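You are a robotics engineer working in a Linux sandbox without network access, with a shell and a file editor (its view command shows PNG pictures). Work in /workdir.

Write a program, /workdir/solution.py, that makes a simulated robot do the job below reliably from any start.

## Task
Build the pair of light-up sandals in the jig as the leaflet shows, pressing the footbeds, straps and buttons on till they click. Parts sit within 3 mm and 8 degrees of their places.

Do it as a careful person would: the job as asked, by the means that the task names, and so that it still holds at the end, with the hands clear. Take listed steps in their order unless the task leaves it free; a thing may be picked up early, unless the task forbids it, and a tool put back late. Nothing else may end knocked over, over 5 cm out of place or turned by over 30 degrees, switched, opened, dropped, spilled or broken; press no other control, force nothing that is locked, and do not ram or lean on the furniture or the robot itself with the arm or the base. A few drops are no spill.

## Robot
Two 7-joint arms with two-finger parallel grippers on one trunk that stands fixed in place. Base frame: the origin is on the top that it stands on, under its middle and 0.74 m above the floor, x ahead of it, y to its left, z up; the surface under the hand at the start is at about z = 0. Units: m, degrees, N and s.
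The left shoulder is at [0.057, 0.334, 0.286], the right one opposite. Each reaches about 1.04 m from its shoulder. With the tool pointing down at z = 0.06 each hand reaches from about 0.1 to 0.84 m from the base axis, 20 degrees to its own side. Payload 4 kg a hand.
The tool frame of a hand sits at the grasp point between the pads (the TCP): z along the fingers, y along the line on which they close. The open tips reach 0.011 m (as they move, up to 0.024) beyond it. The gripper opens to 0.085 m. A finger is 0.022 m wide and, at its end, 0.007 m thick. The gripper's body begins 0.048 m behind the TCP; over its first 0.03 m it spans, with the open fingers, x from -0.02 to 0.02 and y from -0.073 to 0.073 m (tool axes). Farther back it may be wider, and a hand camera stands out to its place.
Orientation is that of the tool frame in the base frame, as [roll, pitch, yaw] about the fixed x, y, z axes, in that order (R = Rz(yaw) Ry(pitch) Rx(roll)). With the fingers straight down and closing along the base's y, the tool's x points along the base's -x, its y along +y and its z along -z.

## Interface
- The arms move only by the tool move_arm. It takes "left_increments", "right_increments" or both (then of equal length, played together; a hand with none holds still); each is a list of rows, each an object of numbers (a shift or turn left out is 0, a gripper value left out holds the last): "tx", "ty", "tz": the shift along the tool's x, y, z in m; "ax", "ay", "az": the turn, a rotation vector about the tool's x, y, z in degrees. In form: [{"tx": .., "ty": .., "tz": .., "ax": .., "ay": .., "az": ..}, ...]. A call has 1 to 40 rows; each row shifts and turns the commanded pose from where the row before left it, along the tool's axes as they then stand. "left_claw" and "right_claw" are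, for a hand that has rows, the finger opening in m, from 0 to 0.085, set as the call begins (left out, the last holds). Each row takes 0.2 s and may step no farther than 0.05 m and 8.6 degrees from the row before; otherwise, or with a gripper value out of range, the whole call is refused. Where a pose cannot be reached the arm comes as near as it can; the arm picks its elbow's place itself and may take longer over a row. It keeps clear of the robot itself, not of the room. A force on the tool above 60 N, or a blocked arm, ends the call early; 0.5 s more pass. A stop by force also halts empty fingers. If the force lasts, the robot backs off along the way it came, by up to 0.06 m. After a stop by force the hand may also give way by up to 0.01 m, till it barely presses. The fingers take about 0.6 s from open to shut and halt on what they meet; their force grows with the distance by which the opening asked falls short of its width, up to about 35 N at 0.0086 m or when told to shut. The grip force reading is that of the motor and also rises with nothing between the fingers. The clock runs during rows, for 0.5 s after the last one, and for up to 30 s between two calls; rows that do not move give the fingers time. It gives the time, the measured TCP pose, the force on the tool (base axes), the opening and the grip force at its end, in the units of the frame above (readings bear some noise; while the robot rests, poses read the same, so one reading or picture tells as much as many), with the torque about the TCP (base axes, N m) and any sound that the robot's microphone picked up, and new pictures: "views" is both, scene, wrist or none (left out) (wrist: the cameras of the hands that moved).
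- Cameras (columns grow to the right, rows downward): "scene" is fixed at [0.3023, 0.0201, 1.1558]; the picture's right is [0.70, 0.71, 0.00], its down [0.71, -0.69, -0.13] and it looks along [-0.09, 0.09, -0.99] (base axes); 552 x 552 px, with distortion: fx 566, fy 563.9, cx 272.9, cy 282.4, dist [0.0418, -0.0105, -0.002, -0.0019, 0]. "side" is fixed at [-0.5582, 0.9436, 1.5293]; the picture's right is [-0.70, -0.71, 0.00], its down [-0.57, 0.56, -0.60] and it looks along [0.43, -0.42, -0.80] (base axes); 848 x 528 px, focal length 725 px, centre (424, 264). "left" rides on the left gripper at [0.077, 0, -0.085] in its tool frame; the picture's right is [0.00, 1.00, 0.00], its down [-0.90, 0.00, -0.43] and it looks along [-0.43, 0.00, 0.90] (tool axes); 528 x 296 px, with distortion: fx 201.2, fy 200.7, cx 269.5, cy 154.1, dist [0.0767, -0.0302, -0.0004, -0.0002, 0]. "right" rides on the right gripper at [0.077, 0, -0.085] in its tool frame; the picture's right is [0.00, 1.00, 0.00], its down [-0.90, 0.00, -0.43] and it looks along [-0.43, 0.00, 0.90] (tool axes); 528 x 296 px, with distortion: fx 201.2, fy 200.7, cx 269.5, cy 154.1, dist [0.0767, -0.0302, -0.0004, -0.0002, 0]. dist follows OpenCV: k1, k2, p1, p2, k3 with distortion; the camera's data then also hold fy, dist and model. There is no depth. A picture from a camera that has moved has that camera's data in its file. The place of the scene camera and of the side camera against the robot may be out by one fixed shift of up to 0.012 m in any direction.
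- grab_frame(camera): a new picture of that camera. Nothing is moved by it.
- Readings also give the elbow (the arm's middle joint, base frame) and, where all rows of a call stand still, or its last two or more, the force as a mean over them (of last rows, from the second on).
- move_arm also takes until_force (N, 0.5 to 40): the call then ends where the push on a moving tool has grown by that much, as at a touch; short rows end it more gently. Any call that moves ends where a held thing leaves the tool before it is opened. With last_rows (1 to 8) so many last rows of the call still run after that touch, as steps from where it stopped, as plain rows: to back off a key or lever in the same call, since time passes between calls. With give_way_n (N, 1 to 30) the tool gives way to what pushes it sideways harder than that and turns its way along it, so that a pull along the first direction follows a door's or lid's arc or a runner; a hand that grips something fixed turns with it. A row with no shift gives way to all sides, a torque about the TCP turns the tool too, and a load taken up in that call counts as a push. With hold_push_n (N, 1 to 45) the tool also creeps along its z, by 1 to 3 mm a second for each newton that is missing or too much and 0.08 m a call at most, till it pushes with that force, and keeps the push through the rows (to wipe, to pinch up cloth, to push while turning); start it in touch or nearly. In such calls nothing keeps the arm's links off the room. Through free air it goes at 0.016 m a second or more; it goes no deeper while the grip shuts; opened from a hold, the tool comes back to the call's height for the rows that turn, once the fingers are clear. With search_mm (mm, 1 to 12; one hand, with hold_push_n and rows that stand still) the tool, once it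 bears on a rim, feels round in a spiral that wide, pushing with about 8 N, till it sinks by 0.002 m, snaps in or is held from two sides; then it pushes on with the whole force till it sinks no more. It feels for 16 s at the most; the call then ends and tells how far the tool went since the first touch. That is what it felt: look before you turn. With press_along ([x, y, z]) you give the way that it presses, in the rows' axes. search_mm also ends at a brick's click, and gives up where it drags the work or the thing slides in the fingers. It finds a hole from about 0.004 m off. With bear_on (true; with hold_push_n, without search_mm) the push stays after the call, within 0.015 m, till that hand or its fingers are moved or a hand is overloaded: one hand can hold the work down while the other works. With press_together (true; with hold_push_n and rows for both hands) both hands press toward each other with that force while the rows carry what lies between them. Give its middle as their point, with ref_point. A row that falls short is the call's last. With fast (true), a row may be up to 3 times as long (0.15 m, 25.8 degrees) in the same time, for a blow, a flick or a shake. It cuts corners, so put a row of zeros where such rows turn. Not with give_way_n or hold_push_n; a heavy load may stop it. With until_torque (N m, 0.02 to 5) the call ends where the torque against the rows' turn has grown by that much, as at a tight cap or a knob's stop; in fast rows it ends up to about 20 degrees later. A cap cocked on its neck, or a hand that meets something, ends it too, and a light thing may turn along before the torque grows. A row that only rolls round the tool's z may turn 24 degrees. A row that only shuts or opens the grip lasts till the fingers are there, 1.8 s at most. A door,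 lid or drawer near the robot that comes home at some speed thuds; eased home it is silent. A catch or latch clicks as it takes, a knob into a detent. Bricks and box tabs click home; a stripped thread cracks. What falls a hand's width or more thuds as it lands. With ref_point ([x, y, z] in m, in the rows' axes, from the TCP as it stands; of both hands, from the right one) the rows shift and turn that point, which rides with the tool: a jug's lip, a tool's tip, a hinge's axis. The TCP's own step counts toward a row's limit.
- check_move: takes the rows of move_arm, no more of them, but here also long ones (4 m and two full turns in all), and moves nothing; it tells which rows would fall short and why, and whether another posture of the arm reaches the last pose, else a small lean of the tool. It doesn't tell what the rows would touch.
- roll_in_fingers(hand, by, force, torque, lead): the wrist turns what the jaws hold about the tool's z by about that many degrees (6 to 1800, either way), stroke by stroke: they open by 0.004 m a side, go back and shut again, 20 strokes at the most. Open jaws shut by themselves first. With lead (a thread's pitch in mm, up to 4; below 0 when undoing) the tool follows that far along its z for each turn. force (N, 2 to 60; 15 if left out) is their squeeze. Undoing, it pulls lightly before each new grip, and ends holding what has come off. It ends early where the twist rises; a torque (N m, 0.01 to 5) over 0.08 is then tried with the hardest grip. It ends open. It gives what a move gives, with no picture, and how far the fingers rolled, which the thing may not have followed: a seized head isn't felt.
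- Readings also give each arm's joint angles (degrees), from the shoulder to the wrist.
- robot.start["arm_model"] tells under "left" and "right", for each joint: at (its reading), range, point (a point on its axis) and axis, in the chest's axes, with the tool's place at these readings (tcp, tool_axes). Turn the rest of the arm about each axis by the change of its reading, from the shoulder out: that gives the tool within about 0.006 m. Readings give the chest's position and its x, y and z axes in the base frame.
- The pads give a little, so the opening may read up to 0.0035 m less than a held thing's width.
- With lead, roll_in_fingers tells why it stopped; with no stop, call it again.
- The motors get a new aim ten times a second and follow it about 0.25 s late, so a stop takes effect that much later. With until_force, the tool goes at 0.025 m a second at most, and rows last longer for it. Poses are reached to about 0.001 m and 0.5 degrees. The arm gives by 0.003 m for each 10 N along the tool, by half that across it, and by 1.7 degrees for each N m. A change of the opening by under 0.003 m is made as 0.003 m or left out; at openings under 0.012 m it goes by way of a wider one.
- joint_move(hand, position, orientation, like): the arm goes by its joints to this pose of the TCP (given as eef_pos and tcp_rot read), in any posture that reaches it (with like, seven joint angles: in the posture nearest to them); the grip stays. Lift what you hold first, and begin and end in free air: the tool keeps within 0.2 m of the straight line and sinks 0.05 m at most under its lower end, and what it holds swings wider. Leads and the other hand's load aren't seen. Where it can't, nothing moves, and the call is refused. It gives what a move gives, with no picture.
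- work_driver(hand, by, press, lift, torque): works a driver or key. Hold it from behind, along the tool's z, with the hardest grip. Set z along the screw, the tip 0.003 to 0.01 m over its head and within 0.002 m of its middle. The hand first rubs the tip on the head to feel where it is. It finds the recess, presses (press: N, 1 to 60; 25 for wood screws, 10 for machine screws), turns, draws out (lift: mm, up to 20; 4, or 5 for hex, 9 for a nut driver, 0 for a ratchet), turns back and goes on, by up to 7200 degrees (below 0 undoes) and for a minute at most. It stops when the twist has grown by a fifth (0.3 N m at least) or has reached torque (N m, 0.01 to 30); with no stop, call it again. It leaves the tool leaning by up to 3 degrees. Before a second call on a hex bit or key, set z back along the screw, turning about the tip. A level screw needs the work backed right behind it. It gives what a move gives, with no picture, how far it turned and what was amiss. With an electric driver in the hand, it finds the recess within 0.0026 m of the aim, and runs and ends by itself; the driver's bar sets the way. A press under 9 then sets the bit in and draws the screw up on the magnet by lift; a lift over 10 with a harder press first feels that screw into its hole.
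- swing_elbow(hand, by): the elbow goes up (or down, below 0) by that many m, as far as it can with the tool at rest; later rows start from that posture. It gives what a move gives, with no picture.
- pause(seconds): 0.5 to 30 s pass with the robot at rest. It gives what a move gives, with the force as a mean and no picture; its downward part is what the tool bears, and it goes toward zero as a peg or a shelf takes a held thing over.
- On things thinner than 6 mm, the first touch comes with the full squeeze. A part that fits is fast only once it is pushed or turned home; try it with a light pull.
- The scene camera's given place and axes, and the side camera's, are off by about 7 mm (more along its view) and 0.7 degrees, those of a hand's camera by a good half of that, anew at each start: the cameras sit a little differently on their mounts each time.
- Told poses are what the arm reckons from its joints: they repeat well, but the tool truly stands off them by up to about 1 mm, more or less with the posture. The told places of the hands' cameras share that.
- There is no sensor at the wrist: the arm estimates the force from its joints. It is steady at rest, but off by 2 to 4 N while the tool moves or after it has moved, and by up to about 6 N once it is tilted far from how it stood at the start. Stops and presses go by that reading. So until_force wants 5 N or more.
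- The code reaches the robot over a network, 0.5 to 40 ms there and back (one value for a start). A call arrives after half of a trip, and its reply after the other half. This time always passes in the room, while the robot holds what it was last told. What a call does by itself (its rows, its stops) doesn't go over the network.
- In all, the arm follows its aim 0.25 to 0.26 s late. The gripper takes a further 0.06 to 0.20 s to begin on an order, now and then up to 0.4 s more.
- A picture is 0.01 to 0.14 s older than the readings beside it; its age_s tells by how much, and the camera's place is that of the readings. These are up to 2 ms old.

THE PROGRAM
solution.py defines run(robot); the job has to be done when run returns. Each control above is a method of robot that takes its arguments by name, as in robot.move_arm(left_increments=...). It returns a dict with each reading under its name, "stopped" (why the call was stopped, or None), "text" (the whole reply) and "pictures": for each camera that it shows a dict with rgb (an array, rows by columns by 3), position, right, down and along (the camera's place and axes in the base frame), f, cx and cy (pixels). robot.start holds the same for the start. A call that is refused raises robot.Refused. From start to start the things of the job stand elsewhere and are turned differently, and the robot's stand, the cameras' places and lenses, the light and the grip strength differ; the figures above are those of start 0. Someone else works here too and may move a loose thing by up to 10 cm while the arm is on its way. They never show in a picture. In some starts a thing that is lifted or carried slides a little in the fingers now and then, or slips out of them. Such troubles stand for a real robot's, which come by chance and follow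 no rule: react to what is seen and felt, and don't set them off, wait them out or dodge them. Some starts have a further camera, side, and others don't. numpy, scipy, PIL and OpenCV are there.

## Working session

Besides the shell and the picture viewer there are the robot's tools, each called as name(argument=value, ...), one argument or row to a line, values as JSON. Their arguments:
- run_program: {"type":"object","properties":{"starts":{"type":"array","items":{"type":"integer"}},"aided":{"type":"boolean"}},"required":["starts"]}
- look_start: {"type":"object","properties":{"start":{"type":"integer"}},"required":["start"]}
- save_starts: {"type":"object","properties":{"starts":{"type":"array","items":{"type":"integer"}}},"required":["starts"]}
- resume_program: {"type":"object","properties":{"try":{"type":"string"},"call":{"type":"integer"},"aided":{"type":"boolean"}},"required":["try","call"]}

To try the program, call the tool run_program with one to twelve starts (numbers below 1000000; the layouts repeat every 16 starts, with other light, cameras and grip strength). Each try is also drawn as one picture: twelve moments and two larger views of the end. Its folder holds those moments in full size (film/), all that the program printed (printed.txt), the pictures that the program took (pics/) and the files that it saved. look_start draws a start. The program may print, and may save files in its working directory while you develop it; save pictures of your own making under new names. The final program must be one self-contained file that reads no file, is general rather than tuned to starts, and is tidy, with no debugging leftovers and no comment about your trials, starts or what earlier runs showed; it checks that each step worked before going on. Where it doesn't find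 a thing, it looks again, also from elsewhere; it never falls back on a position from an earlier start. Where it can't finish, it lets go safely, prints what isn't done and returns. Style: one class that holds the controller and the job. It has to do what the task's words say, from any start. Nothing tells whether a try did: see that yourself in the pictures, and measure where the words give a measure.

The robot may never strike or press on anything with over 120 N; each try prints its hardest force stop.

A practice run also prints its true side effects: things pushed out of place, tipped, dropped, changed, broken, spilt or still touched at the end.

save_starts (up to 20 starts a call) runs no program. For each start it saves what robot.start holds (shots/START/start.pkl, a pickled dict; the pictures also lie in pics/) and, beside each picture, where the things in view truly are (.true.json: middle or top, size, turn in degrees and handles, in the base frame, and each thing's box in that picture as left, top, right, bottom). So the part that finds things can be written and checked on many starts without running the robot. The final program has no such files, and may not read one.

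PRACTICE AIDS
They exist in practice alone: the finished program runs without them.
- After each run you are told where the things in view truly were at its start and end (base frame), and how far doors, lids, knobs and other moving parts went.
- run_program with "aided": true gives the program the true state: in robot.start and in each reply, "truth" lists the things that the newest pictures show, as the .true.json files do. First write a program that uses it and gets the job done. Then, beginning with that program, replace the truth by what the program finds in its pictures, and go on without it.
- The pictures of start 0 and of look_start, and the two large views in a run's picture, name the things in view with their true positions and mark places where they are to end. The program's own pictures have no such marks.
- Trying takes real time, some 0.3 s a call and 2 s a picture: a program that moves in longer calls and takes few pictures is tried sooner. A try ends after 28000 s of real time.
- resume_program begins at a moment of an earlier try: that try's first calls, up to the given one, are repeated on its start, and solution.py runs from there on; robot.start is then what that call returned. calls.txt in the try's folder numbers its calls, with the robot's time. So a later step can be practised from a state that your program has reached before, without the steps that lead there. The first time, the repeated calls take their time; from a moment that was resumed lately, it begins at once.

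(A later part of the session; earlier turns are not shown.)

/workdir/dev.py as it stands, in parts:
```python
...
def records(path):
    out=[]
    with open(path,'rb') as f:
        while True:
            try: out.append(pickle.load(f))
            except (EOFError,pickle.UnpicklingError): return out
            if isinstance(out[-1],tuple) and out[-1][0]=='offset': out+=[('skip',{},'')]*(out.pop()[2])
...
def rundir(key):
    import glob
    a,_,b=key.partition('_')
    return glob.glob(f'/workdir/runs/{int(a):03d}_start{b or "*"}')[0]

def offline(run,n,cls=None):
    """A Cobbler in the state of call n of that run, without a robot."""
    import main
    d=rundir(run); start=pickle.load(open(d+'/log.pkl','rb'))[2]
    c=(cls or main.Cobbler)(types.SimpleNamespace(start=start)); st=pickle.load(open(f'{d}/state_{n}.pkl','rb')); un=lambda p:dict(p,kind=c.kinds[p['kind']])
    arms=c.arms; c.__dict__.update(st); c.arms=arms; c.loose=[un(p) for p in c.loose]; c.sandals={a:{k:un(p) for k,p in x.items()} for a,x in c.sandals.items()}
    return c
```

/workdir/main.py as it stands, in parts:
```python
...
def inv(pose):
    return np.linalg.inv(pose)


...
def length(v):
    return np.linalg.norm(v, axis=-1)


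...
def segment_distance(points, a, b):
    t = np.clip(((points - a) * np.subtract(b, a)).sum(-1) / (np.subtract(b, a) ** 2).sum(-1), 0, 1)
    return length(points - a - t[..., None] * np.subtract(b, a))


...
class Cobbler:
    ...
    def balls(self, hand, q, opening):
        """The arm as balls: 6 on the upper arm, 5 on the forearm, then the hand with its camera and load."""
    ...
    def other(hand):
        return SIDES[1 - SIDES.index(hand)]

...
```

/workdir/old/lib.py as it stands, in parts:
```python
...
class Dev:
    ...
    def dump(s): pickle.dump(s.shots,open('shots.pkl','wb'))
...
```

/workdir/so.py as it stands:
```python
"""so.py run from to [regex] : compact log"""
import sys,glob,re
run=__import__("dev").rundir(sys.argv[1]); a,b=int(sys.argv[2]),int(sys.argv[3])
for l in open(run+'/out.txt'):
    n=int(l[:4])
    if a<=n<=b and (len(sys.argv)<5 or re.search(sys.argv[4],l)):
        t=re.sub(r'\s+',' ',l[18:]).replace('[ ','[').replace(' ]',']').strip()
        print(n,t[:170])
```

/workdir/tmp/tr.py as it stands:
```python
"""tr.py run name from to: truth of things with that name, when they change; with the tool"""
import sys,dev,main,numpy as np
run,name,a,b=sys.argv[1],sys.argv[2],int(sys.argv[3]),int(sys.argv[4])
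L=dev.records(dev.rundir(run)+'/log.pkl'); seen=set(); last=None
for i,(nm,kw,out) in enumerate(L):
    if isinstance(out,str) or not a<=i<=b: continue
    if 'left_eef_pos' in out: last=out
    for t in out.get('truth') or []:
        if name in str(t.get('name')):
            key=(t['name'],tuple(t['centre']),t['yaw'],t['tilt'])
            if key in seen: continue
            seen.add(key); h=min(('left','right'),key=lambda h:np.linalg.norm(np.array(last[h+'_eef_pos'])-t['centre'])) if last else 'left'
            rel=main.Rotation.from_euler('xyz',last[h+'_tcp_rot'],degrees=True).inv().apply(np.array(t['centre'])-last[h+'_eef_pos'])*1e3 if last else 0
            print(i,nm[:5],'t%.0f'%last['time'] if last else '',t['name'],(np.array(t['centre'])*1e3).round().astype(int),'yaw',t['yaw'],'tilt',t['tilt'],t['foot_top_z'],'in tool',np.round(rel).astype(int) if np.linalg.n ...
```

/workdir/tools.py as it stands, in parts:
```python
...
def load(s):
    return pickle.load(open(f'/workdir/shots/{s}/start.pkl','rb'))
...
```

```bash
cd /workdir && cat > tmp/ref.py <<'E'
import sys,dev,glob,numpy as np
for d in sorted(glob.glob(f'runs/{int(sys.argv[1]):03d}_*')):
    L=dev.records(d+'/log.pkl'); last=None
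    for i,(nm,kw,out) in enumerate(L):
        if isinstance(out,str) and nm!='skip':
            h=kw.get('hand'); print(d[-7:],i,h,np.round(last[h+'_joint angles']).astype(int),'->',np.round(kw['like']).astype(int),(np.array(kw['position'])*1e3).round().astype(int),out[25:150])
        elif nm!='skip' and 'left_eef_pos' in out: last=out
E
./py tmp/ref.py 17
```

```text
start10 62 right [-86   2  -4 128   0  50 112] -> [-33  -5   0 142 -10  61 -21] [ 159 -336  185] thing moved
start10 64 right [-80  -1  -8 130  -2  51  84] -> [-33  -5   0 142 -10  61 -21] [ 159 -336  185] thing moved
start10 66 right [-78  -1  -8 132  -1  57  58] -> [-33  -5   0 142 -10  61 -21] [ 159 -336  185] thing moved
start11 505 left [ 76  62  -2  36  10  67 152] -> [ 74  20  -3 114  32  11   2] [ 206 -200  209] thing moved
start12 597 left [100  54 -15  48  30  67 124] -> [102  26 -25  37  -6  72  72] [-294 -229  619] thing moved
start14 101 left [ 57  16  -1 127   0  38 -58] -> [  80   68    0   25  -13   74 -135] [ 130 -443  137] thing moved
start14 102 left [ 57  16  -1 127   0  38 -58] -> [  79   62   -1   35   -5   57 -123] [ 185 -483  174] thing moved
start14 104 left [ 60  14  -7 114   3  35 -79] -> [  80   68    0   25  -13   74 -135] [ 130 -443  137] thing moved
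start14 106 left [ 60  14  -7 114   3  35 -79] -> [ 80  68   0  25 -13  74  45] [ 130 -443  137] thing moved
start14 108 left [ 63  27  -8  97  -1  44 -64] -> [ 80  68   0  25 -13  74  45] [ 130 -443  137] thing moved
start14 110 left [ 65  33  -3  87   4  48 -59] -> [ 80  68   0  25 -13  74  45] [ 130 -443  137] thing moved
start16 195 left [ 72  44   4  67  -9  69 -14] -> [ 73  53   0  50 -20  74 -98] [ 153 -337  185] thing moved
start16 197 left [ 73  47   4  68 -10  72 -39] -> [ 73  53   0  50 -20  74 -98] [ 153 -337  185] thing moved
start16 199 left [ 67  42  -6  71 -11  78 -60] -> [ 73  53   0  50 -20  74 -98] [ 153 -337  185] thing moved
_start7 306 left [ 64 -18   8 110   2  84  80] -> [ 71 -10 -59 141 -12  64   0] [-21 312 183] thing moved
_start7 308 left [ 69 -16 -44 134 -13  72  17] -> [ 71 -10 -59 141 -12  64   0] [-21 312 183] thing moved
_start7 310 left [ 69 -16 -53 139 -13  63  11] -> [ 71 -10 -59 141 -12  64   0] [-21 312 183] thing moved
_start7 314 right [103  39  -4  62  21  88 101] -> [102  54 -14  49  32  77  92] [-45 336 183] thing moved
_start7 316 right [102  36 -11  64  18  90  94] -> [102  54 -14  49  32  77  92] [-45 336 183] thing moved
_start7 318 right [102  32 -17  56  28  88  85] -> [102  54 -14  49  32  77  92] [-45 336 183] thing moved
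_start7 333 left [ 92  56 -72  49  20 111  59] -> [ 98  58 -30  44  45  83  90] [ -40 -349  185] thing moved
_start7 335 left [ 97  59 -43  45  34  93  80] -> [ 98  58 -30  44  45  83  90] [ -40 -349  185] thing moved
_start7 337 left [ 92  58 -41  43  42  87  94] -> [ 98  58 -30  44  45  83  90] [ -40 -349  185] thing moved
_start8 172 right [ -60   -4  -40  112  -14   87 -112] -> [-47  -4   0 141   7  62  13] [  95 -413  185] thing moved
_start8 174 right [-55  -4 -20 126  -3  73 -37] -> [-47  -4   0 141   7  62  13] [  95 -413  185] thing moved
_start8 176 right [-51   2 -23 124   2  77 -34] -> [-47  -4   0 141   7  62  13] [  95 -413  185] thing moved
_start8 178 right [-51   0 -23 119 -60  63  78] -> [-116  -65  -20  139   -6   63  -13] [  60 -464  305] thing moved
_start8 233 left [ 78  48 -44  33   2 100 103] -> [105  48   0  59  20  79  70] [   3 -261  185] thing moved
_start8 235 left [ 91  49 -25  50   8  87  74] -> [105  48   0  59  20  79  70] [   3 -261  185] thing moved
_start8 237 left [ 99  48 -26  51  11  85  82] -> [105  48   0  59  20  79  70] [   3 -261  185] thing moved
_start8 380 right [ -73   -8  -56  104  -10   86 -107] -> [-47  -4   0 141   7  62  13] [  95 -412  185] thing moved
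_start8 382 right [-72  -8 -50 110  -8  83 -89] -> [-47  -4   0 141   7  62  13] [  95 -412  185] thing moved
_start8 384 right [-69  -5 -51 114  -9  80 -82] -> [-47  -4   0 141   7  62  13] [  95 -412  185] thing moved
_start8 390 right [-104  -46  -36   90 -162  -99  -38] -> [ -86  -15  -61   84  -13  103 -158] [ 330 -330  450] thing moved
```

```bash
cd /workdir && sed -i 's/out\[25:150\]/out[:170]/' tmp/ref.py && ./py tmp/ref.py 17 | cut -c1-300 | awk 'NR%4==1' ; python3 so.py 17_8 170 182 | cut -c1-140; python3 so.py 17_8 380 392 | cut -c1-140
```

```text
start10 62 right [-86   2  -4 128   0  50 112] -> [-33  -5   0 142 -10  61 -21] [ 159 -336  185] it found no way there; nothing moved
start12 597 left [100  54 -15  48  30  67 124] -> [102  26 -25  37  -6  72  72] [-294 -229  619] it found no way there; nothing moved
start14 106 left [ 60  14  -7 114   3  35 -79] -> [ 80  68   0  25 -13  74  45] [ 130 -443  137] it found no way there; nothing moved
start16 197 left [ 73  47   4  68 -10  72 -39] -> [ 73  53   0  50 -20  74 -98] [ 153 -337  185] it found no way there; nothing moved
_start7 310 left [ 69 -16 -53 139 -13  63  11] -> [ 71 -10 -59 141 -12  64   0] [-21 312 183] it found no way there; nothing moved
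_start7 333 left [ 92  56 -72  49  20 111  59] -> [ 98  58 -30  44  45  83  90] [ -40 -349  185] it found no way there; nothing moved
_start8 174 right [-55  -4 -20 126  -3  73 -37] -> [-47  -4   0 141   7  62  13] [  95 -413  185] it found no way there; nothing moved
_start8 235 left [ 91  49 -25  50   8  87  74] -> [105  48   0  59  20  79  70] [   3 -261  185] it found no way there; nothing moved
_start8 384 right [-69  -5 -51 114  -9  80 -82] -> [-47  -4   0 141   7  62  13] [  95 -412  185] it found no way there; nothing moved
176 > travel right [-17.81 -413.38 184.92] yaw -150 lean 20
176 > travel right [-26.55 -380.75 184.92] yaw 180 lean 20
178 > search
178 > travel right [489.69 -230.03 196.1] yaw 150 lean 0
180 > search
180 > travel right [-17.81 -413.38 184.92] yaw -150 lean 20
384 > travel right [-18.47 -412.05 184.91] yaw -150 lean 20
387 > search
387 > travel right [-52.51 -84.82 184.6] yaw -90 lean 20
387 > travel left [-52.51 -84.82 184.6] yaw -90 lean 20
387 > travel right [330.1 -329.9 450.] yaw 180 lean 0
```

```bash
cd /workdir && cat > tmp/selfc.py <<'E'
import sys,dev,glob,numpy as np,types,pickle,main
from main import *
rows=[]
for d in sorted(glob.glob('runs/01[3-7]_*')):
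    L=dev.records(d+'/log.pkl'); last=None; c=None
    for i,(nm,kw,out) in enumerate(L):
        if nm=='skip': continue
        if nm=='start': c=Cobbler(types.SimpleNamespace(start=out))
        if nm=='joint_move' and last:
            h=kw['hand']; o=c.other(h); ok=not isinstance(out,str)
            q=np.radians(out[h+'_joint angles'] if ok else kw['like'])
            rows.append(dict(d=d[5:],i=i,h=h,ok=ok,q=q,qo=np.radians(last[o+'_joint angles']),w=last[h+'_gripper_width'],wo=last[o+'_gripper_width'],q0=np.radians(last[h+'_joint angles'])))
        if not isinstance(out,str) and 'left_eef_pos' in out: last=out
pickle.dump(rows,open('tmp/jm.pkl','wb'))
E
./py tmp/selfc.py; cat > tmp/selfd.py <<'E'
import pickle,dev,main,numpy as np
from main import *
c=dev.offline('17_7',293); R=pickle.load(open('tmp/jm.pkl','rb')); out=[]
for r in R:
    h=r['h'];o=c.other(h); C,rad=c.balls(h,r['q'][None],r['w']); O,ro=c.balls(o,r['qo'][None],r['wo']); C=C[0];O=O[0]
    col=lambda hh:segment_distance(C,c.arms[hh]['shoulder']*[1,1,0],c.arms[hh]['shoulder'])-0.048-rad
    a=col(h)[9:]; b=col(o); D=length(C[:,None]-O)-rad[:,None]-ro; own=length(C[10:,None]-C[:3])-rad[10:,None]-rad[:3]
    out.append((min(a.min(),b.min(),D.min(),own.min()),r['ok'],r['d'],r['i'],'owncol %.0f(%d) othercol %.0f(%d) otherarm %.0f%s own %.0f%s'%(a.min()*1e3,a.argmin()+9,b.min()*1e3,b.argmin(),D.min()*1e3,tuple(map(int,np.unravel_index(D.argmin(),D.shape))),own.min()*1e3,tuple(map(int,np.unravel_index(own.argmin(),own.shape))))))
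seen=set()
for m,ok,d,i,t in sorted(out):
    if (m<0.04 or not ok) and t not in seen: seen.add(t); print('ok ' if ok else 'REF',d,i,t)
print(len(out))
E
./py tmp/selfd.py | head -70
```

```text
REF 017_start7 306 owncol 6(23) othercol 478(22) otherarm 469(22, 0) own 8(11, 0)
ok  017_start12 96 owncol 15(21) othercol 505(4) otherarm 449(5, 3) own 7(11, 0)
REF 017_start14 106 owncol 569(9) othercol 7(25) otherarm 12(17, 0) own 454(0, 2)
REF 017_start14 101 owncol 569(9) othercol 7(23) otherarm 12(17, 0) own 455(0, 2)
ok  017_start8 426 owncol 22(19) othercol 549(0) otherarm 356(5, 5) own 7(9, 0)
REF 017_start10 62 owncol 8(13) othercol 557(0) otherarm 548(0, 0) own 9(15, 0)
ok  017_start17 153 owncol 524(9) othercol 113(25) otherarm 8(10, 14) own 414(0, 2)
REF 017_start8 233 owncol 474(25) othercol 9(23) otherarm 12(23, 0) own 379(15, 2)
REF 017_start8 380 owncol 12(12) othercol 556(0) otherarm 547(0, 0) own 9(11, 0)
ok  017_start12 558 owncol 18(19) othercol 510(23) otherarm 496(10, 25) own 9(9, 0)
ok  016_start1 91 owncol 17(19) othercol 469(23) otherarm 459(23, 0) own 9(9, 0)
REF 017_start16 195 owncol 526(9) othercol 18(12) otherarm 9(10, 19) own 416(0, 2)
ok  017_start8 101 owncol 523(9) othercol 24(21) otherarm 10(21, 0) own 396(12, 2)
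REF 017_start8 172 owncol 14(12) othercol 556(0) otherarm 547(0, 0) own 10(11, 0)
ok  016_start1 143 owncol 537(9) othercol 122(23) otherarm 11(10, 14) own 425(0, 2)
ok  017_start12 574 owncol 27(19) othercol 557(0) otherarm 545(10, 25) own 11(9, 0)
ok  016_start1 262 owncol 20(19) othercol 547(0) otherarm 514(5, 5) own 11(9, 0)
ok  017_start10 81 owncol 11(14) othercol 443(22) otherarm 434(22, 0) own 12(11, 0)
ok  017_start17 98 owncol 19(25) othercol 537(2) otherarm 496(5, 4) own 11(15, 0)
ok  017_start12 635 owncol 19(14) othercol 550(0) otherarm 403(5, 5) own 12(11, 0)
ok  017_start12 595 owncol 528(9) othercol 13(25) otherarm 16(25, 0) own 418(0, 2)
ok  017_start16 203 owncol 17(12) othercol 545(22) otherarm 535(22, 0) own 13(11, 0)
ok  017_start14 115 owncol 20(21) othercol 510(3) otherarm 461(5, 3) own 13(11, 0)
ok  017_start8 358 owncol 450(25) othercol 27(19) otherarm 13(19, 0) own 354(0, 2)
ok  016_start2 103 owncol 16(23) othercol 557(0) otherarm 438(5, 5) own 13(13, 0)
ok  017_start7 296 owncol 16(25) othercol 422(22) otherarm 413(22, 0) own 14(15, 0)
ok  016_start1 165 owncol 23(25) othercol 557(0) otherarm 441(5, 5) own 15(9, 0)
ok  017_start8 154 owncol 30(19) othercol 553(1) otherarm 544(5, 5) own 16(9, 0)
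ok  017_start7 379 owncol 25(12) othercol 557(0) otherarm 549(0, 0) own 16(11, 0)
ok  017_start12 682 owncol 18(25) othercol 388(22) otherarm 380(22, 0) own 16(15, 0)
REF 017_start7 333 owncol 537(9) othercol 27(25) otherarm 16(21, 0) own 423(14, 2)
ok  017_start14 74 owncol 399(23) othercol 25(25) otherarm 16(25, 0) own 335(0, 2)
ok  017_start7 342 owncol 26(14) othercol 549(0) otherarm 541(0, 0) own 17(11, 0)
ok  017_start8 326 owncol 317(19) othercol 102(21) otherarm 17(10, 3) own 248(9, 2)
ok  016_start1 218 owncol 27(19) othercol 555(1) otherarm 370(5, 5) own 18(9, 0)
ok  017_start17 232 owncol 26(25) othercol 557(0) otherarm 548(0, 0) own 18(15, 0)
ok  015_start4 976 owncol 303(9) othercol 18(14) otherarm 40(21, 0) own 213(0, 2)
ok  017_start11 300 owncol 566(9) othercol 18(23) otherarm 27(22, 0) own 452(0, 2)
ok  016_start1 251 owncol 20(23) othercol 410(24) otherarm 399(24, 0) own 18(13, 0)
ok  017_start8 363 owncol 27(19) othercol 419(21) otherarm 409(21, 0) own 19(9, 0)
ok  017_start12 688 owncol 19(25) othercol 550(0) otherarm 542(0, 0) own 22(15, 0)
ok  017_start11 381 owncol 553(25) othercol 36(21) otherarm 20(21, 0) own 427(15, 2)
ok  017_start8 213 owncol 20(23) othercol 548(0) otherarm 539(0, 0) own 20(13, 0)
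ok  017_start12 666 owncol 53(12) othercol 369(5) otherarm 355(5, 23) own 20(2, 1)
REF 017_start8 178 owncol 29(21) othercol 282(5) otherarm 271(5, 0) own 20(11, 0)
ok  015_start4 832 owncol 578(9) othercol 71(25) otherarm 20(10, 19) own 426(14, 2)
ok  017_start17 101 owncol 20(14) othercol 556(0) otherarm 534(0, 2) own 42(11, 0)
ok  017_start7 101 owncol 522(9) othercol 21(23) otherarm 24(10, 2) own 412(0, 2)
ok  016_start1 269 owncol 28(12) othercol 400(19) otherarm 311(10, 4) own 21(11, 0)
ok  016_start1 239 owncol 28(25) othercol 541(2) otherarm 321(5, 5) own 22(15, 0)
ok  016_start1 300 owncol 387(9) othercol 22(23) otherarm 22(23, 0) own 290(0, 2)
ok  017_start7 309 owncol 29(21) othercol 460(22) otherarm 451(22, 0) own 22(11, 0)
ok  017_start10 103 owncol 25(14) othercol 452(24) otherarm 445(24, 0) own 22(11, 0)
ok  017_start7 336 owncol 538(9) othercol 39(21) otherarm 22(21, 0) own 409(14, 2)
ok  017_start16 231 owncol 462(13) othercol 97(23) otherarm 22(9, 3) own 352(15, 2)
ok  017_start16 250 owncol 31(19) othercol 472(25) otherarm 415(7, 5) own 22(9, 0)
ok  017_start12 459 owncol 559(9) othercol 38(21) otherarm 22(21, 0) own 445(0, 2)
ok  017_start12 616 owncol 40(19) othercol 524(19) otherarm 370(5, 5) own 22(9, 0)
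ok  016_start1 100 owncol 23(14) othercol 556(0) otherarm 545(0, 0) own 43(11, 0)
ok  016_start2 112 owncol 23(11) othercol 465(25) otherarm 433(7, 5) own 27(13, 0)
ok  016_start1 313 owncol 411(23) othercol 32(19) otherarm 23(19, 0) own 342(0, 2)
ok  017_start11 240 owncol 547(9) othercol 33(19) otherarm 23(10, 13) own 425(14, 2)
ok  015_start4 721 owncol 555(9) othercol 71(21) otherarm 23(10, 14) own 442(0, 2)
ok  017_start7 376 owncol 386(9) othercol 28(12) otherarm 24(21, 0) own 290(0, 2)
ok  015_start4 743 owncol 474(23) othercol 158(21) otherarm 25(10, 25) own 372(0, 2)
ok  017_start16 266 owncol 392(21) othercol 39(19) otherarm 26(19, 0) own 319(0, 2)
ok  017_start17 223 owncol 35(25) othercol 557(0) otherarm 548(0, 0) own 26(15, 0)
ok  016_start1 306 owncol 40(19) othercol 550(0) otherarm 511(5, 24) own 26(9, 0)
ok  017_start11 144 owncol 433(23) othercol 68(25) otherarm 26(10, 25) own 355(13, 2)
ok  017_start16 232 owncol 531(9) othercol 35(14) otherarm 26(21, 0) own 418(14, 2)Traceback (most recent call last):
  File "/workdir/tmp/selfd.py", line 11, in <module>
    if (m<0.04 or not ok) and t not in seen: seen.add(t); print('ok ' if ok else 'REF',d,i,t)
                                                          ~~~~~^^^^^^^^^^^^^^^^^^^^^^^^^^^^^^
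BrokenPipeError: [Errno 32] Broken pipe
```

```bash
cd /workdir && python3 so.py 17_16 44 78 | cut -c1-190; python3 - <<'E'
import sys; sys.path.insert(0,'/workdir')
import dev
for run,ns in (('17_16',[66,67]),('17_8',[135,268]),('17_12',[26,553])):
    L=dev.records(dev.rundir(run)+'/log.pkl')
    for n in ns:
        o=L[n][2]; print(run,n,o['stopped'],o.get('heard'),{k:o[k] for k in o if 'width' in k or 'finger' in k}, o['time']-[x for x in L[:n] if not isinstance(x[2],str) and 'time' in x[2]][-1][2]['time'])
E
```

```text
45 pick r z58.0 err [-0.31 0.5 0.36] F [-1.2, -1.5, 0.3] w31.7 g 0.0
46 fit pick q0.97 d [-0.08 -0.56 0.] [0. 0. 0.06] at [333.74 18.69 0.] -98.1
47 pick r z57.8 err [0.21 0.25 0.16] F [-1.3, -1.6, 0.3] w31.7 g 0.1
48 pick r z32.4 err [-0.19 -0.15 -0.34] F [-0.6, 0.4, 0.6] w31.7 g 0.0
49 grasp r z32.9 err [-0.19 0.05 0.16] F [-1.4, -1.0, 0.0] w18.7 g 14.8
50 pick r z42.9 err [0.51 0.05 0.16] F [0.8, -2.0, -0.9] w18.7 g 14.8
51 pick r z142.8 err [-0.39 0.25 0.06] F [0.0, -1.8, -0.8] w18.7 g 14.8
52 fit see_load q0.77 d [0.04 -0.43 -0.15] [-0.41 -0.06 -0.13] at [333.19 18.82 109.72] -98.5
52 > set_aside
52 > travel right [373.85 -76.28 142.95] yaw -45 lean 0
55 set_aside r z45.1 err [0.25 -0.22 0.15] F [-0.8, -1.4, -0.6] w18.7 g 14.7
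56 set_aside r z32.6 err [0. 0. 0.] F [-0.8, -0.9, 0.9] w18.7 g 14.4 {'stopped': "stopped in row 9 (right hand): the force on the tool changed by as much as was asked; the c
57 let_go r z32.5 err [-0.1 0. -0.1] F [-0.9, -0.8, 0.7] w31.2 g 0.0
58 rise r z132.8 err [-0.4 0.9 -0.21] F [-1.0, -1.9, -1.0] w31.2 g 0.0
58 > pick [395.4 -70.23] -135 worth 1.00
58 > travel right [393.28 -68.11 135.33] yaw -45 lean 0
60 hover r z134.9 err [-0.18 -0.39 -0.43] F [-0.8, -1.6, 0.1] w71.2 g 0.0
62 pick r z51.2 err [-0.23 0.22 -0.03] F [-1.3, -0.8, -0.3] w71.2 g 0.0
63 fit pick q0.93 d [-0.01 -0.78 0.] [0. -0. 0.] at [396. -70.09 0.] -135.1
64 pick r z51.2 err [-0.38 0.67 -0.03] F [-1.2, -0.2, 0.6] w71.2 g 0.1
65 pick r z25.1 err [-0.88 0.17 -0.23] F [-1.0, 0.3, -0.2] w71.2 g 0.1
66 grasp r z26.3 err [-0.28 0.27 0.97] F [-3.1, -0.8, 2.5] w56.7 g 4.6
67 pick r z35.5 err [0. 0. 0.] F [-0.7, -0.8, -1.3] w55.9 g 4.1 {'stopped': 'stopped in row 3 (right hand): the held thing left the tool; the commanded pose is now the measu
68 pick r z135.2 err [0. 0.1 -0.3] F [-0.6, -1.0, 0.1] w55.9 g 4.3
69 fit see_load q0.17 d [0.6 -0.9 -0.08] [-0.16 0. -0.73] at [395.18 -69.78 108.64] -135.6
69 > place
69 > travel right [272.42 116.74 136.47] yaw -0 lean 0
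71 fit see_load q0.16 d [-0.6 -0.6 -0.01] [0.19 -0.02 -0.2] at [274.94 117.52 109.82] -90.2
71 fit see_support q0.88 d [-0.29 -0.14 -0.07] [0. -0. 0.11] at [276.05 223.54 10.69] -90.2
72 place r z49.9 err [0.22 -0.32 0.1] F [0.4, -1.0, -0.9] w55.9 g 4.3
73 fit see_load q0.22 d [0.8 -0.81 -0.11] [-0.27 -0.01 -0.43] at [275.33 115.76 23.33] -90.5
73 fit see_support q0.95 d [0.02 -0.41 -0.15] [-0. -0.02 0.11] at [275.64 223.53 10.54] -90.1
73 > enter home z 37.3
74 enter r z46.1 err [0.02 -0.01 1.02] F [-0.6, -0.7, 1.9] w55.9 g 4.7
75 sink r z44.8 err [-0.35 -0.23 1.32] F [-0.4, -1.6, 1.4] w55.9 g 5.6
76 sink r z44.5 err [-0.46 -0.28 2.62] F [-2.1, -3.5, 3.5] w56.4 g 5.7
77 enter r z46.2 err [0.34 -0.18 0.32] F [-0.3, -1.0, -1.3] w55.6 g 4.5
78 enter r z45.3 err [-0.78 0.29 0.22] F [-1.2, -0.1, -1.2] w55.9 g 4.6
17_16 66 None None {'left_gripper_width': 0.0853, 'left_finger_force': 0.1, 'right_gripper_width': 0.0567, 'right_finger_force': 4.6} 1.5
17_16 67 stopped in row 3 (right hand): the held thing left the tool; the commanded pose is now the measured one None {'left_gripper_width': 0.0853, 'left_finger_force': 0.0, 'right_gripper_width': 0.0559, 'right_finger_force': 4.1} 2.0999999999999943
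17_8 135 stopped (left hand): the held thing left the tool; the commanded pose is now the measured one None {'left_gripper_width': 0.0, 'left_finger_force': 31.4, 'right_gripper_width': 0.072, 'right_finger_force': 0.0} 4.0
17_8 268 stopped in row 5 (left hand): the held thing left the tool; the commanded pose is now the measured one None {'left_gripper_width': 0.0, 'left_finger_force': 31.2, 'right_gripper_width': 0.072, 'right_finger_force': 0.0} 1.6000000000000227
17_12 26 stopped (right hand): the held thing left the tool; the commanded pose is now the measured one thud {'left_gripper_width': 0.0853, 'left_finger_force': 0.2, 'right_gripper_width': 0.0541, 'right_finger_force': 0.0} 1.3999999999999915
17_12 553 stopped (left hand): the held thing left the tool; the commanded pose is now the measured one thud {'left_gripper_width': 0.0452, 'left_finger_force': 0.1, 'right_gripper_width': 0.0296, 'right_finger_force': 0.0} 5.699999999999932
```

```bash
cd /workdir && cat > tmp/slides.py <<'E'
import sys,dev,glob,numpy as np
from main import Rotation
for d in sorted(sum((glob.glob(f'runs/{int(a):03d}_*') for a in sys.argv[1:]),[])):
    L=dev.records(d+'/log.pkl'); cur=None; lifts=0; ev=[]
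    for i,(nm,kw,out) in enumerate(L):
        if isinstance(out,str) or 'left_eef_pos' not in out: continue
        if 'left the tool' in str(out.get('stopped')): ev.append((i,lifts,'LEFT',cur and cur['name'],'z%.0f'%(out[cur['h']+'_eef_pos'][2]*1e3) if cur else '',out.get('heard')))
        hs=[h for h in('left','right') if out[h+'_finger_force']>2.5 and out[h+'_gripper_width']>0.002]
        if not hs: cur=None; continue
        h=hs[0]; R=Rotation.from_euler('xyz',out[h+'_tcp_rot'],degrees=True)
        T=[(R.inv().apply(np.array(t['centre'])-out[h+'_eef_pos'])*1e3,t) for t in out.get('truth') or []]
        if cur is None:
            lifts+=1; cur=dict(h=h,name=None)
            if T:
                rel,t=min(T,key=lambda x:np.linalg.norm(x[0]-[0,0,22]))
                if np.linalg.norm(rel-[0,0,22])<35: cur.update(name=t['name'],rel=rel,tilt=t['tilt'],w=out[h+'_gripper_width'])
        elif cur['name']:
            M=[x for x in T if x[1]['name']==cur['name']]
            if not M or out[h+'_contact_force'][2]>5: continue
            rel,t=min(M,key=lambda x:np.linalg.norm(x[0]-cur['rel']))
            if np.linalg.norm(rel-cur['rel'])>2.5 and t['centre'][2]>0.06 or (t['tilt']>3 and cur['tilt']<=3 and abs(R.as_matrix()[2,2])>0.99 and nm!='x' and t['centre'][2]>0.06):
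                ev.append((i,lifts,cur['name'],(rel-cur['rel']).round().astype(int).tolist(),'tilt',t['tilt'],'dw %.0f'%((out[h+'_gripper_width']-cur['w'])*1e3))); cur.update(rel=rel,tilt=t['tilt'])
    print(d[5:],'lifts',lifts)
    for e in ev[:14]: print('   ',*e)
E
./py tmp/slides.py 14 15 16 17
```

```text
014_start4 lifts 8
015_start4 lifts 11
    728 2 LEFT None  None
016_start0 lifts 15
016_start1 lifts 6
    154 6 LEFT None z136 thud
016_start2 lifts 5
017_start10 lifts 1
017_start11 lifts 27
    307 11 LEFT None  None
017_start12 lifts 22
    26 1 LEFT left outsole z136 thud
    553 22 LEFT heel strap z158 thud
017_start14 lifts 3
    48 1 LEFT None  None
017_start16 lifts 3
    67 3 LEFT right outsole z36 None
    68 3 right outsole [1, 0, 9] tilt 0 dw -1
    165 3 right outsole [-2, 1, -4] tilt 9 dw -1
017_start17 lifts 8
017_start7 lifts 12
    280 12 ball cushion [0, 1, 0] tilt 4 dw 0
017_start8 lifts 7
    135 5 LEFT arch shank z138 None
    268 6 LEFT arch shank z39 None
```

```bash
cd /workdir && python3 so.py 17_11 305 309 | cut -c1-170; python3 so.py 17_14 46 50 | cut -c1-170; python3 so.py 15_4 726 730 | cut -c1-170;  ./py tmp/tr.py 17_14 'right outsole' 44 52; ./py tmp/tr.py 17_7 'cushion' 276 284
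```

```text
305 pick r z79.7 err [-0.35 0.13 0.26] F [-0.3, 0.5, 1.5] w78.1 g 0.1
306 pick r z26.1 err [0.35 -0.17 -0.91] F [1.2, 1.0, 2.0] w78.1 g 0.0
307 grasp r z26.9 err [0. 0. 0.] F [0.8, -0.4, 2.6] w61.4 g 3.1 {'stopped': 'stopped in row 4 (right hand): the held thing left the tool; the commanded pose is now the me
308 pick r z38.0 err [0.7 -0.1 1.1] F [1.0, -0.8, 0.7] w62.2 g 3.6
309 pick r z137.0 err [-0.1 -0.2 0.1] F [1.3, -0.4, 1.4] w62.2 g 3.6
46 pick r z51.2 err [0.46 -0.68 -0.03] F [0.4, -1.7, 0.6] w72.0 g 0.1
47 pick r z25.7 err [-0.34 -0.48 0.37] F [1.8, -1.0, 2.6] w72.0 g 0.0
48 grasp r z26.1 err [0. 0. 0.] F [1.0, -2.5, 2.2] w56.0 g 4.6 {'stopped': 'stopped in row 4 (right hand): the held thing left the tool; the commanded pose is now the mea
49 pick r z35.6 err [-0.1 -0.3 -0.5] F [-1.0, -1.6, -2.8] w56.0 g 4.2
50 pick r z136.1 err [0.2 -0.4 0.] F [1.2, -1.2, 0.0] w56.0 g 4.2
726 pick l z45.6 err [0.35 -0.55 0.17] F [0.8, 1.5, -1.2] w49.9 g 0.1
727 pick l z23.6 err [-0.05 0.05 -0.18] F [-0.2, -0.2, 0.0] w49.9 g 0.1
728 grasp l z23.7 err [0. 0. 0.] F [0.2, 0.8, -0.5] w41.6 g 4.2 {'stopped': 'stopped in row 4 (left hand): the held thing left the tool; the commanded pose is now the mea
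729 grasp l z23.8 err [0. 0. 0.1] F [0.2, 0.8, -0.2] w39.7 g 6.7
730 grasp l z23.8 err [0. 0. 0.1] F [0.2, 0.9, -0.3] w38.1 g 14.2
44 move_ t103 right outsole [ 266 -173    9] yaw -89.0 tilt 0 [0.0, 0.018] in tool [-3  0 42]  
49 move_ t109 right outsole [ 266 -173   19] yaw -89.0 tilt 0 [0.01, 0.028] in tool [-3  0 17]  
50 move_ t110 right outsole [ 266 -173  119] yaw -89.0 tilt 0 [0.11, 0.128] in tool [-2  0 17]  
52 joint t112 right outsole [276 -33 119] yaw -90.0 tilt 0 [0.11, 0.128] in tool [-2  0 17]  
276 move_ t520 ball cushion [268 -27  19] yaw 7.0 tilt 0 [0.015, 0.024] in tool -  
276 move_ t520 ball cushion [ 299 -509    4] yaw -12.0 tilt 0 [0.0, 0.009] in tool [ 1 -1 44]  
278 move_ t523 ball cushion [ 299 -509    5] yaw -12.0 tilt 3 [0.0, 0.011] in tool [ 2 -1 23]  
279 move_ t524 ball cushion [ 299 -509   14] yaw -12.0 tilt 4 [0.009, 0.02] in tool [ 1  0 23]  
280 move_ t526 ball cushion [ 299 -509  114] yaw -12.0 tilt 4 [0.109, 0.12] in tool [ 2  0 23]  
282 joint t530 ball cushion [ 270 -133  115] yaw 78.0 tilt 4 [0.109, 0.121] in tool [ 1  0 22]  
284 move_ t532 ball cushion [ 269 -132   38] yaw 79.0 tilt 4 [0.032, 0.044] in tool [ 2  0 22]  
```

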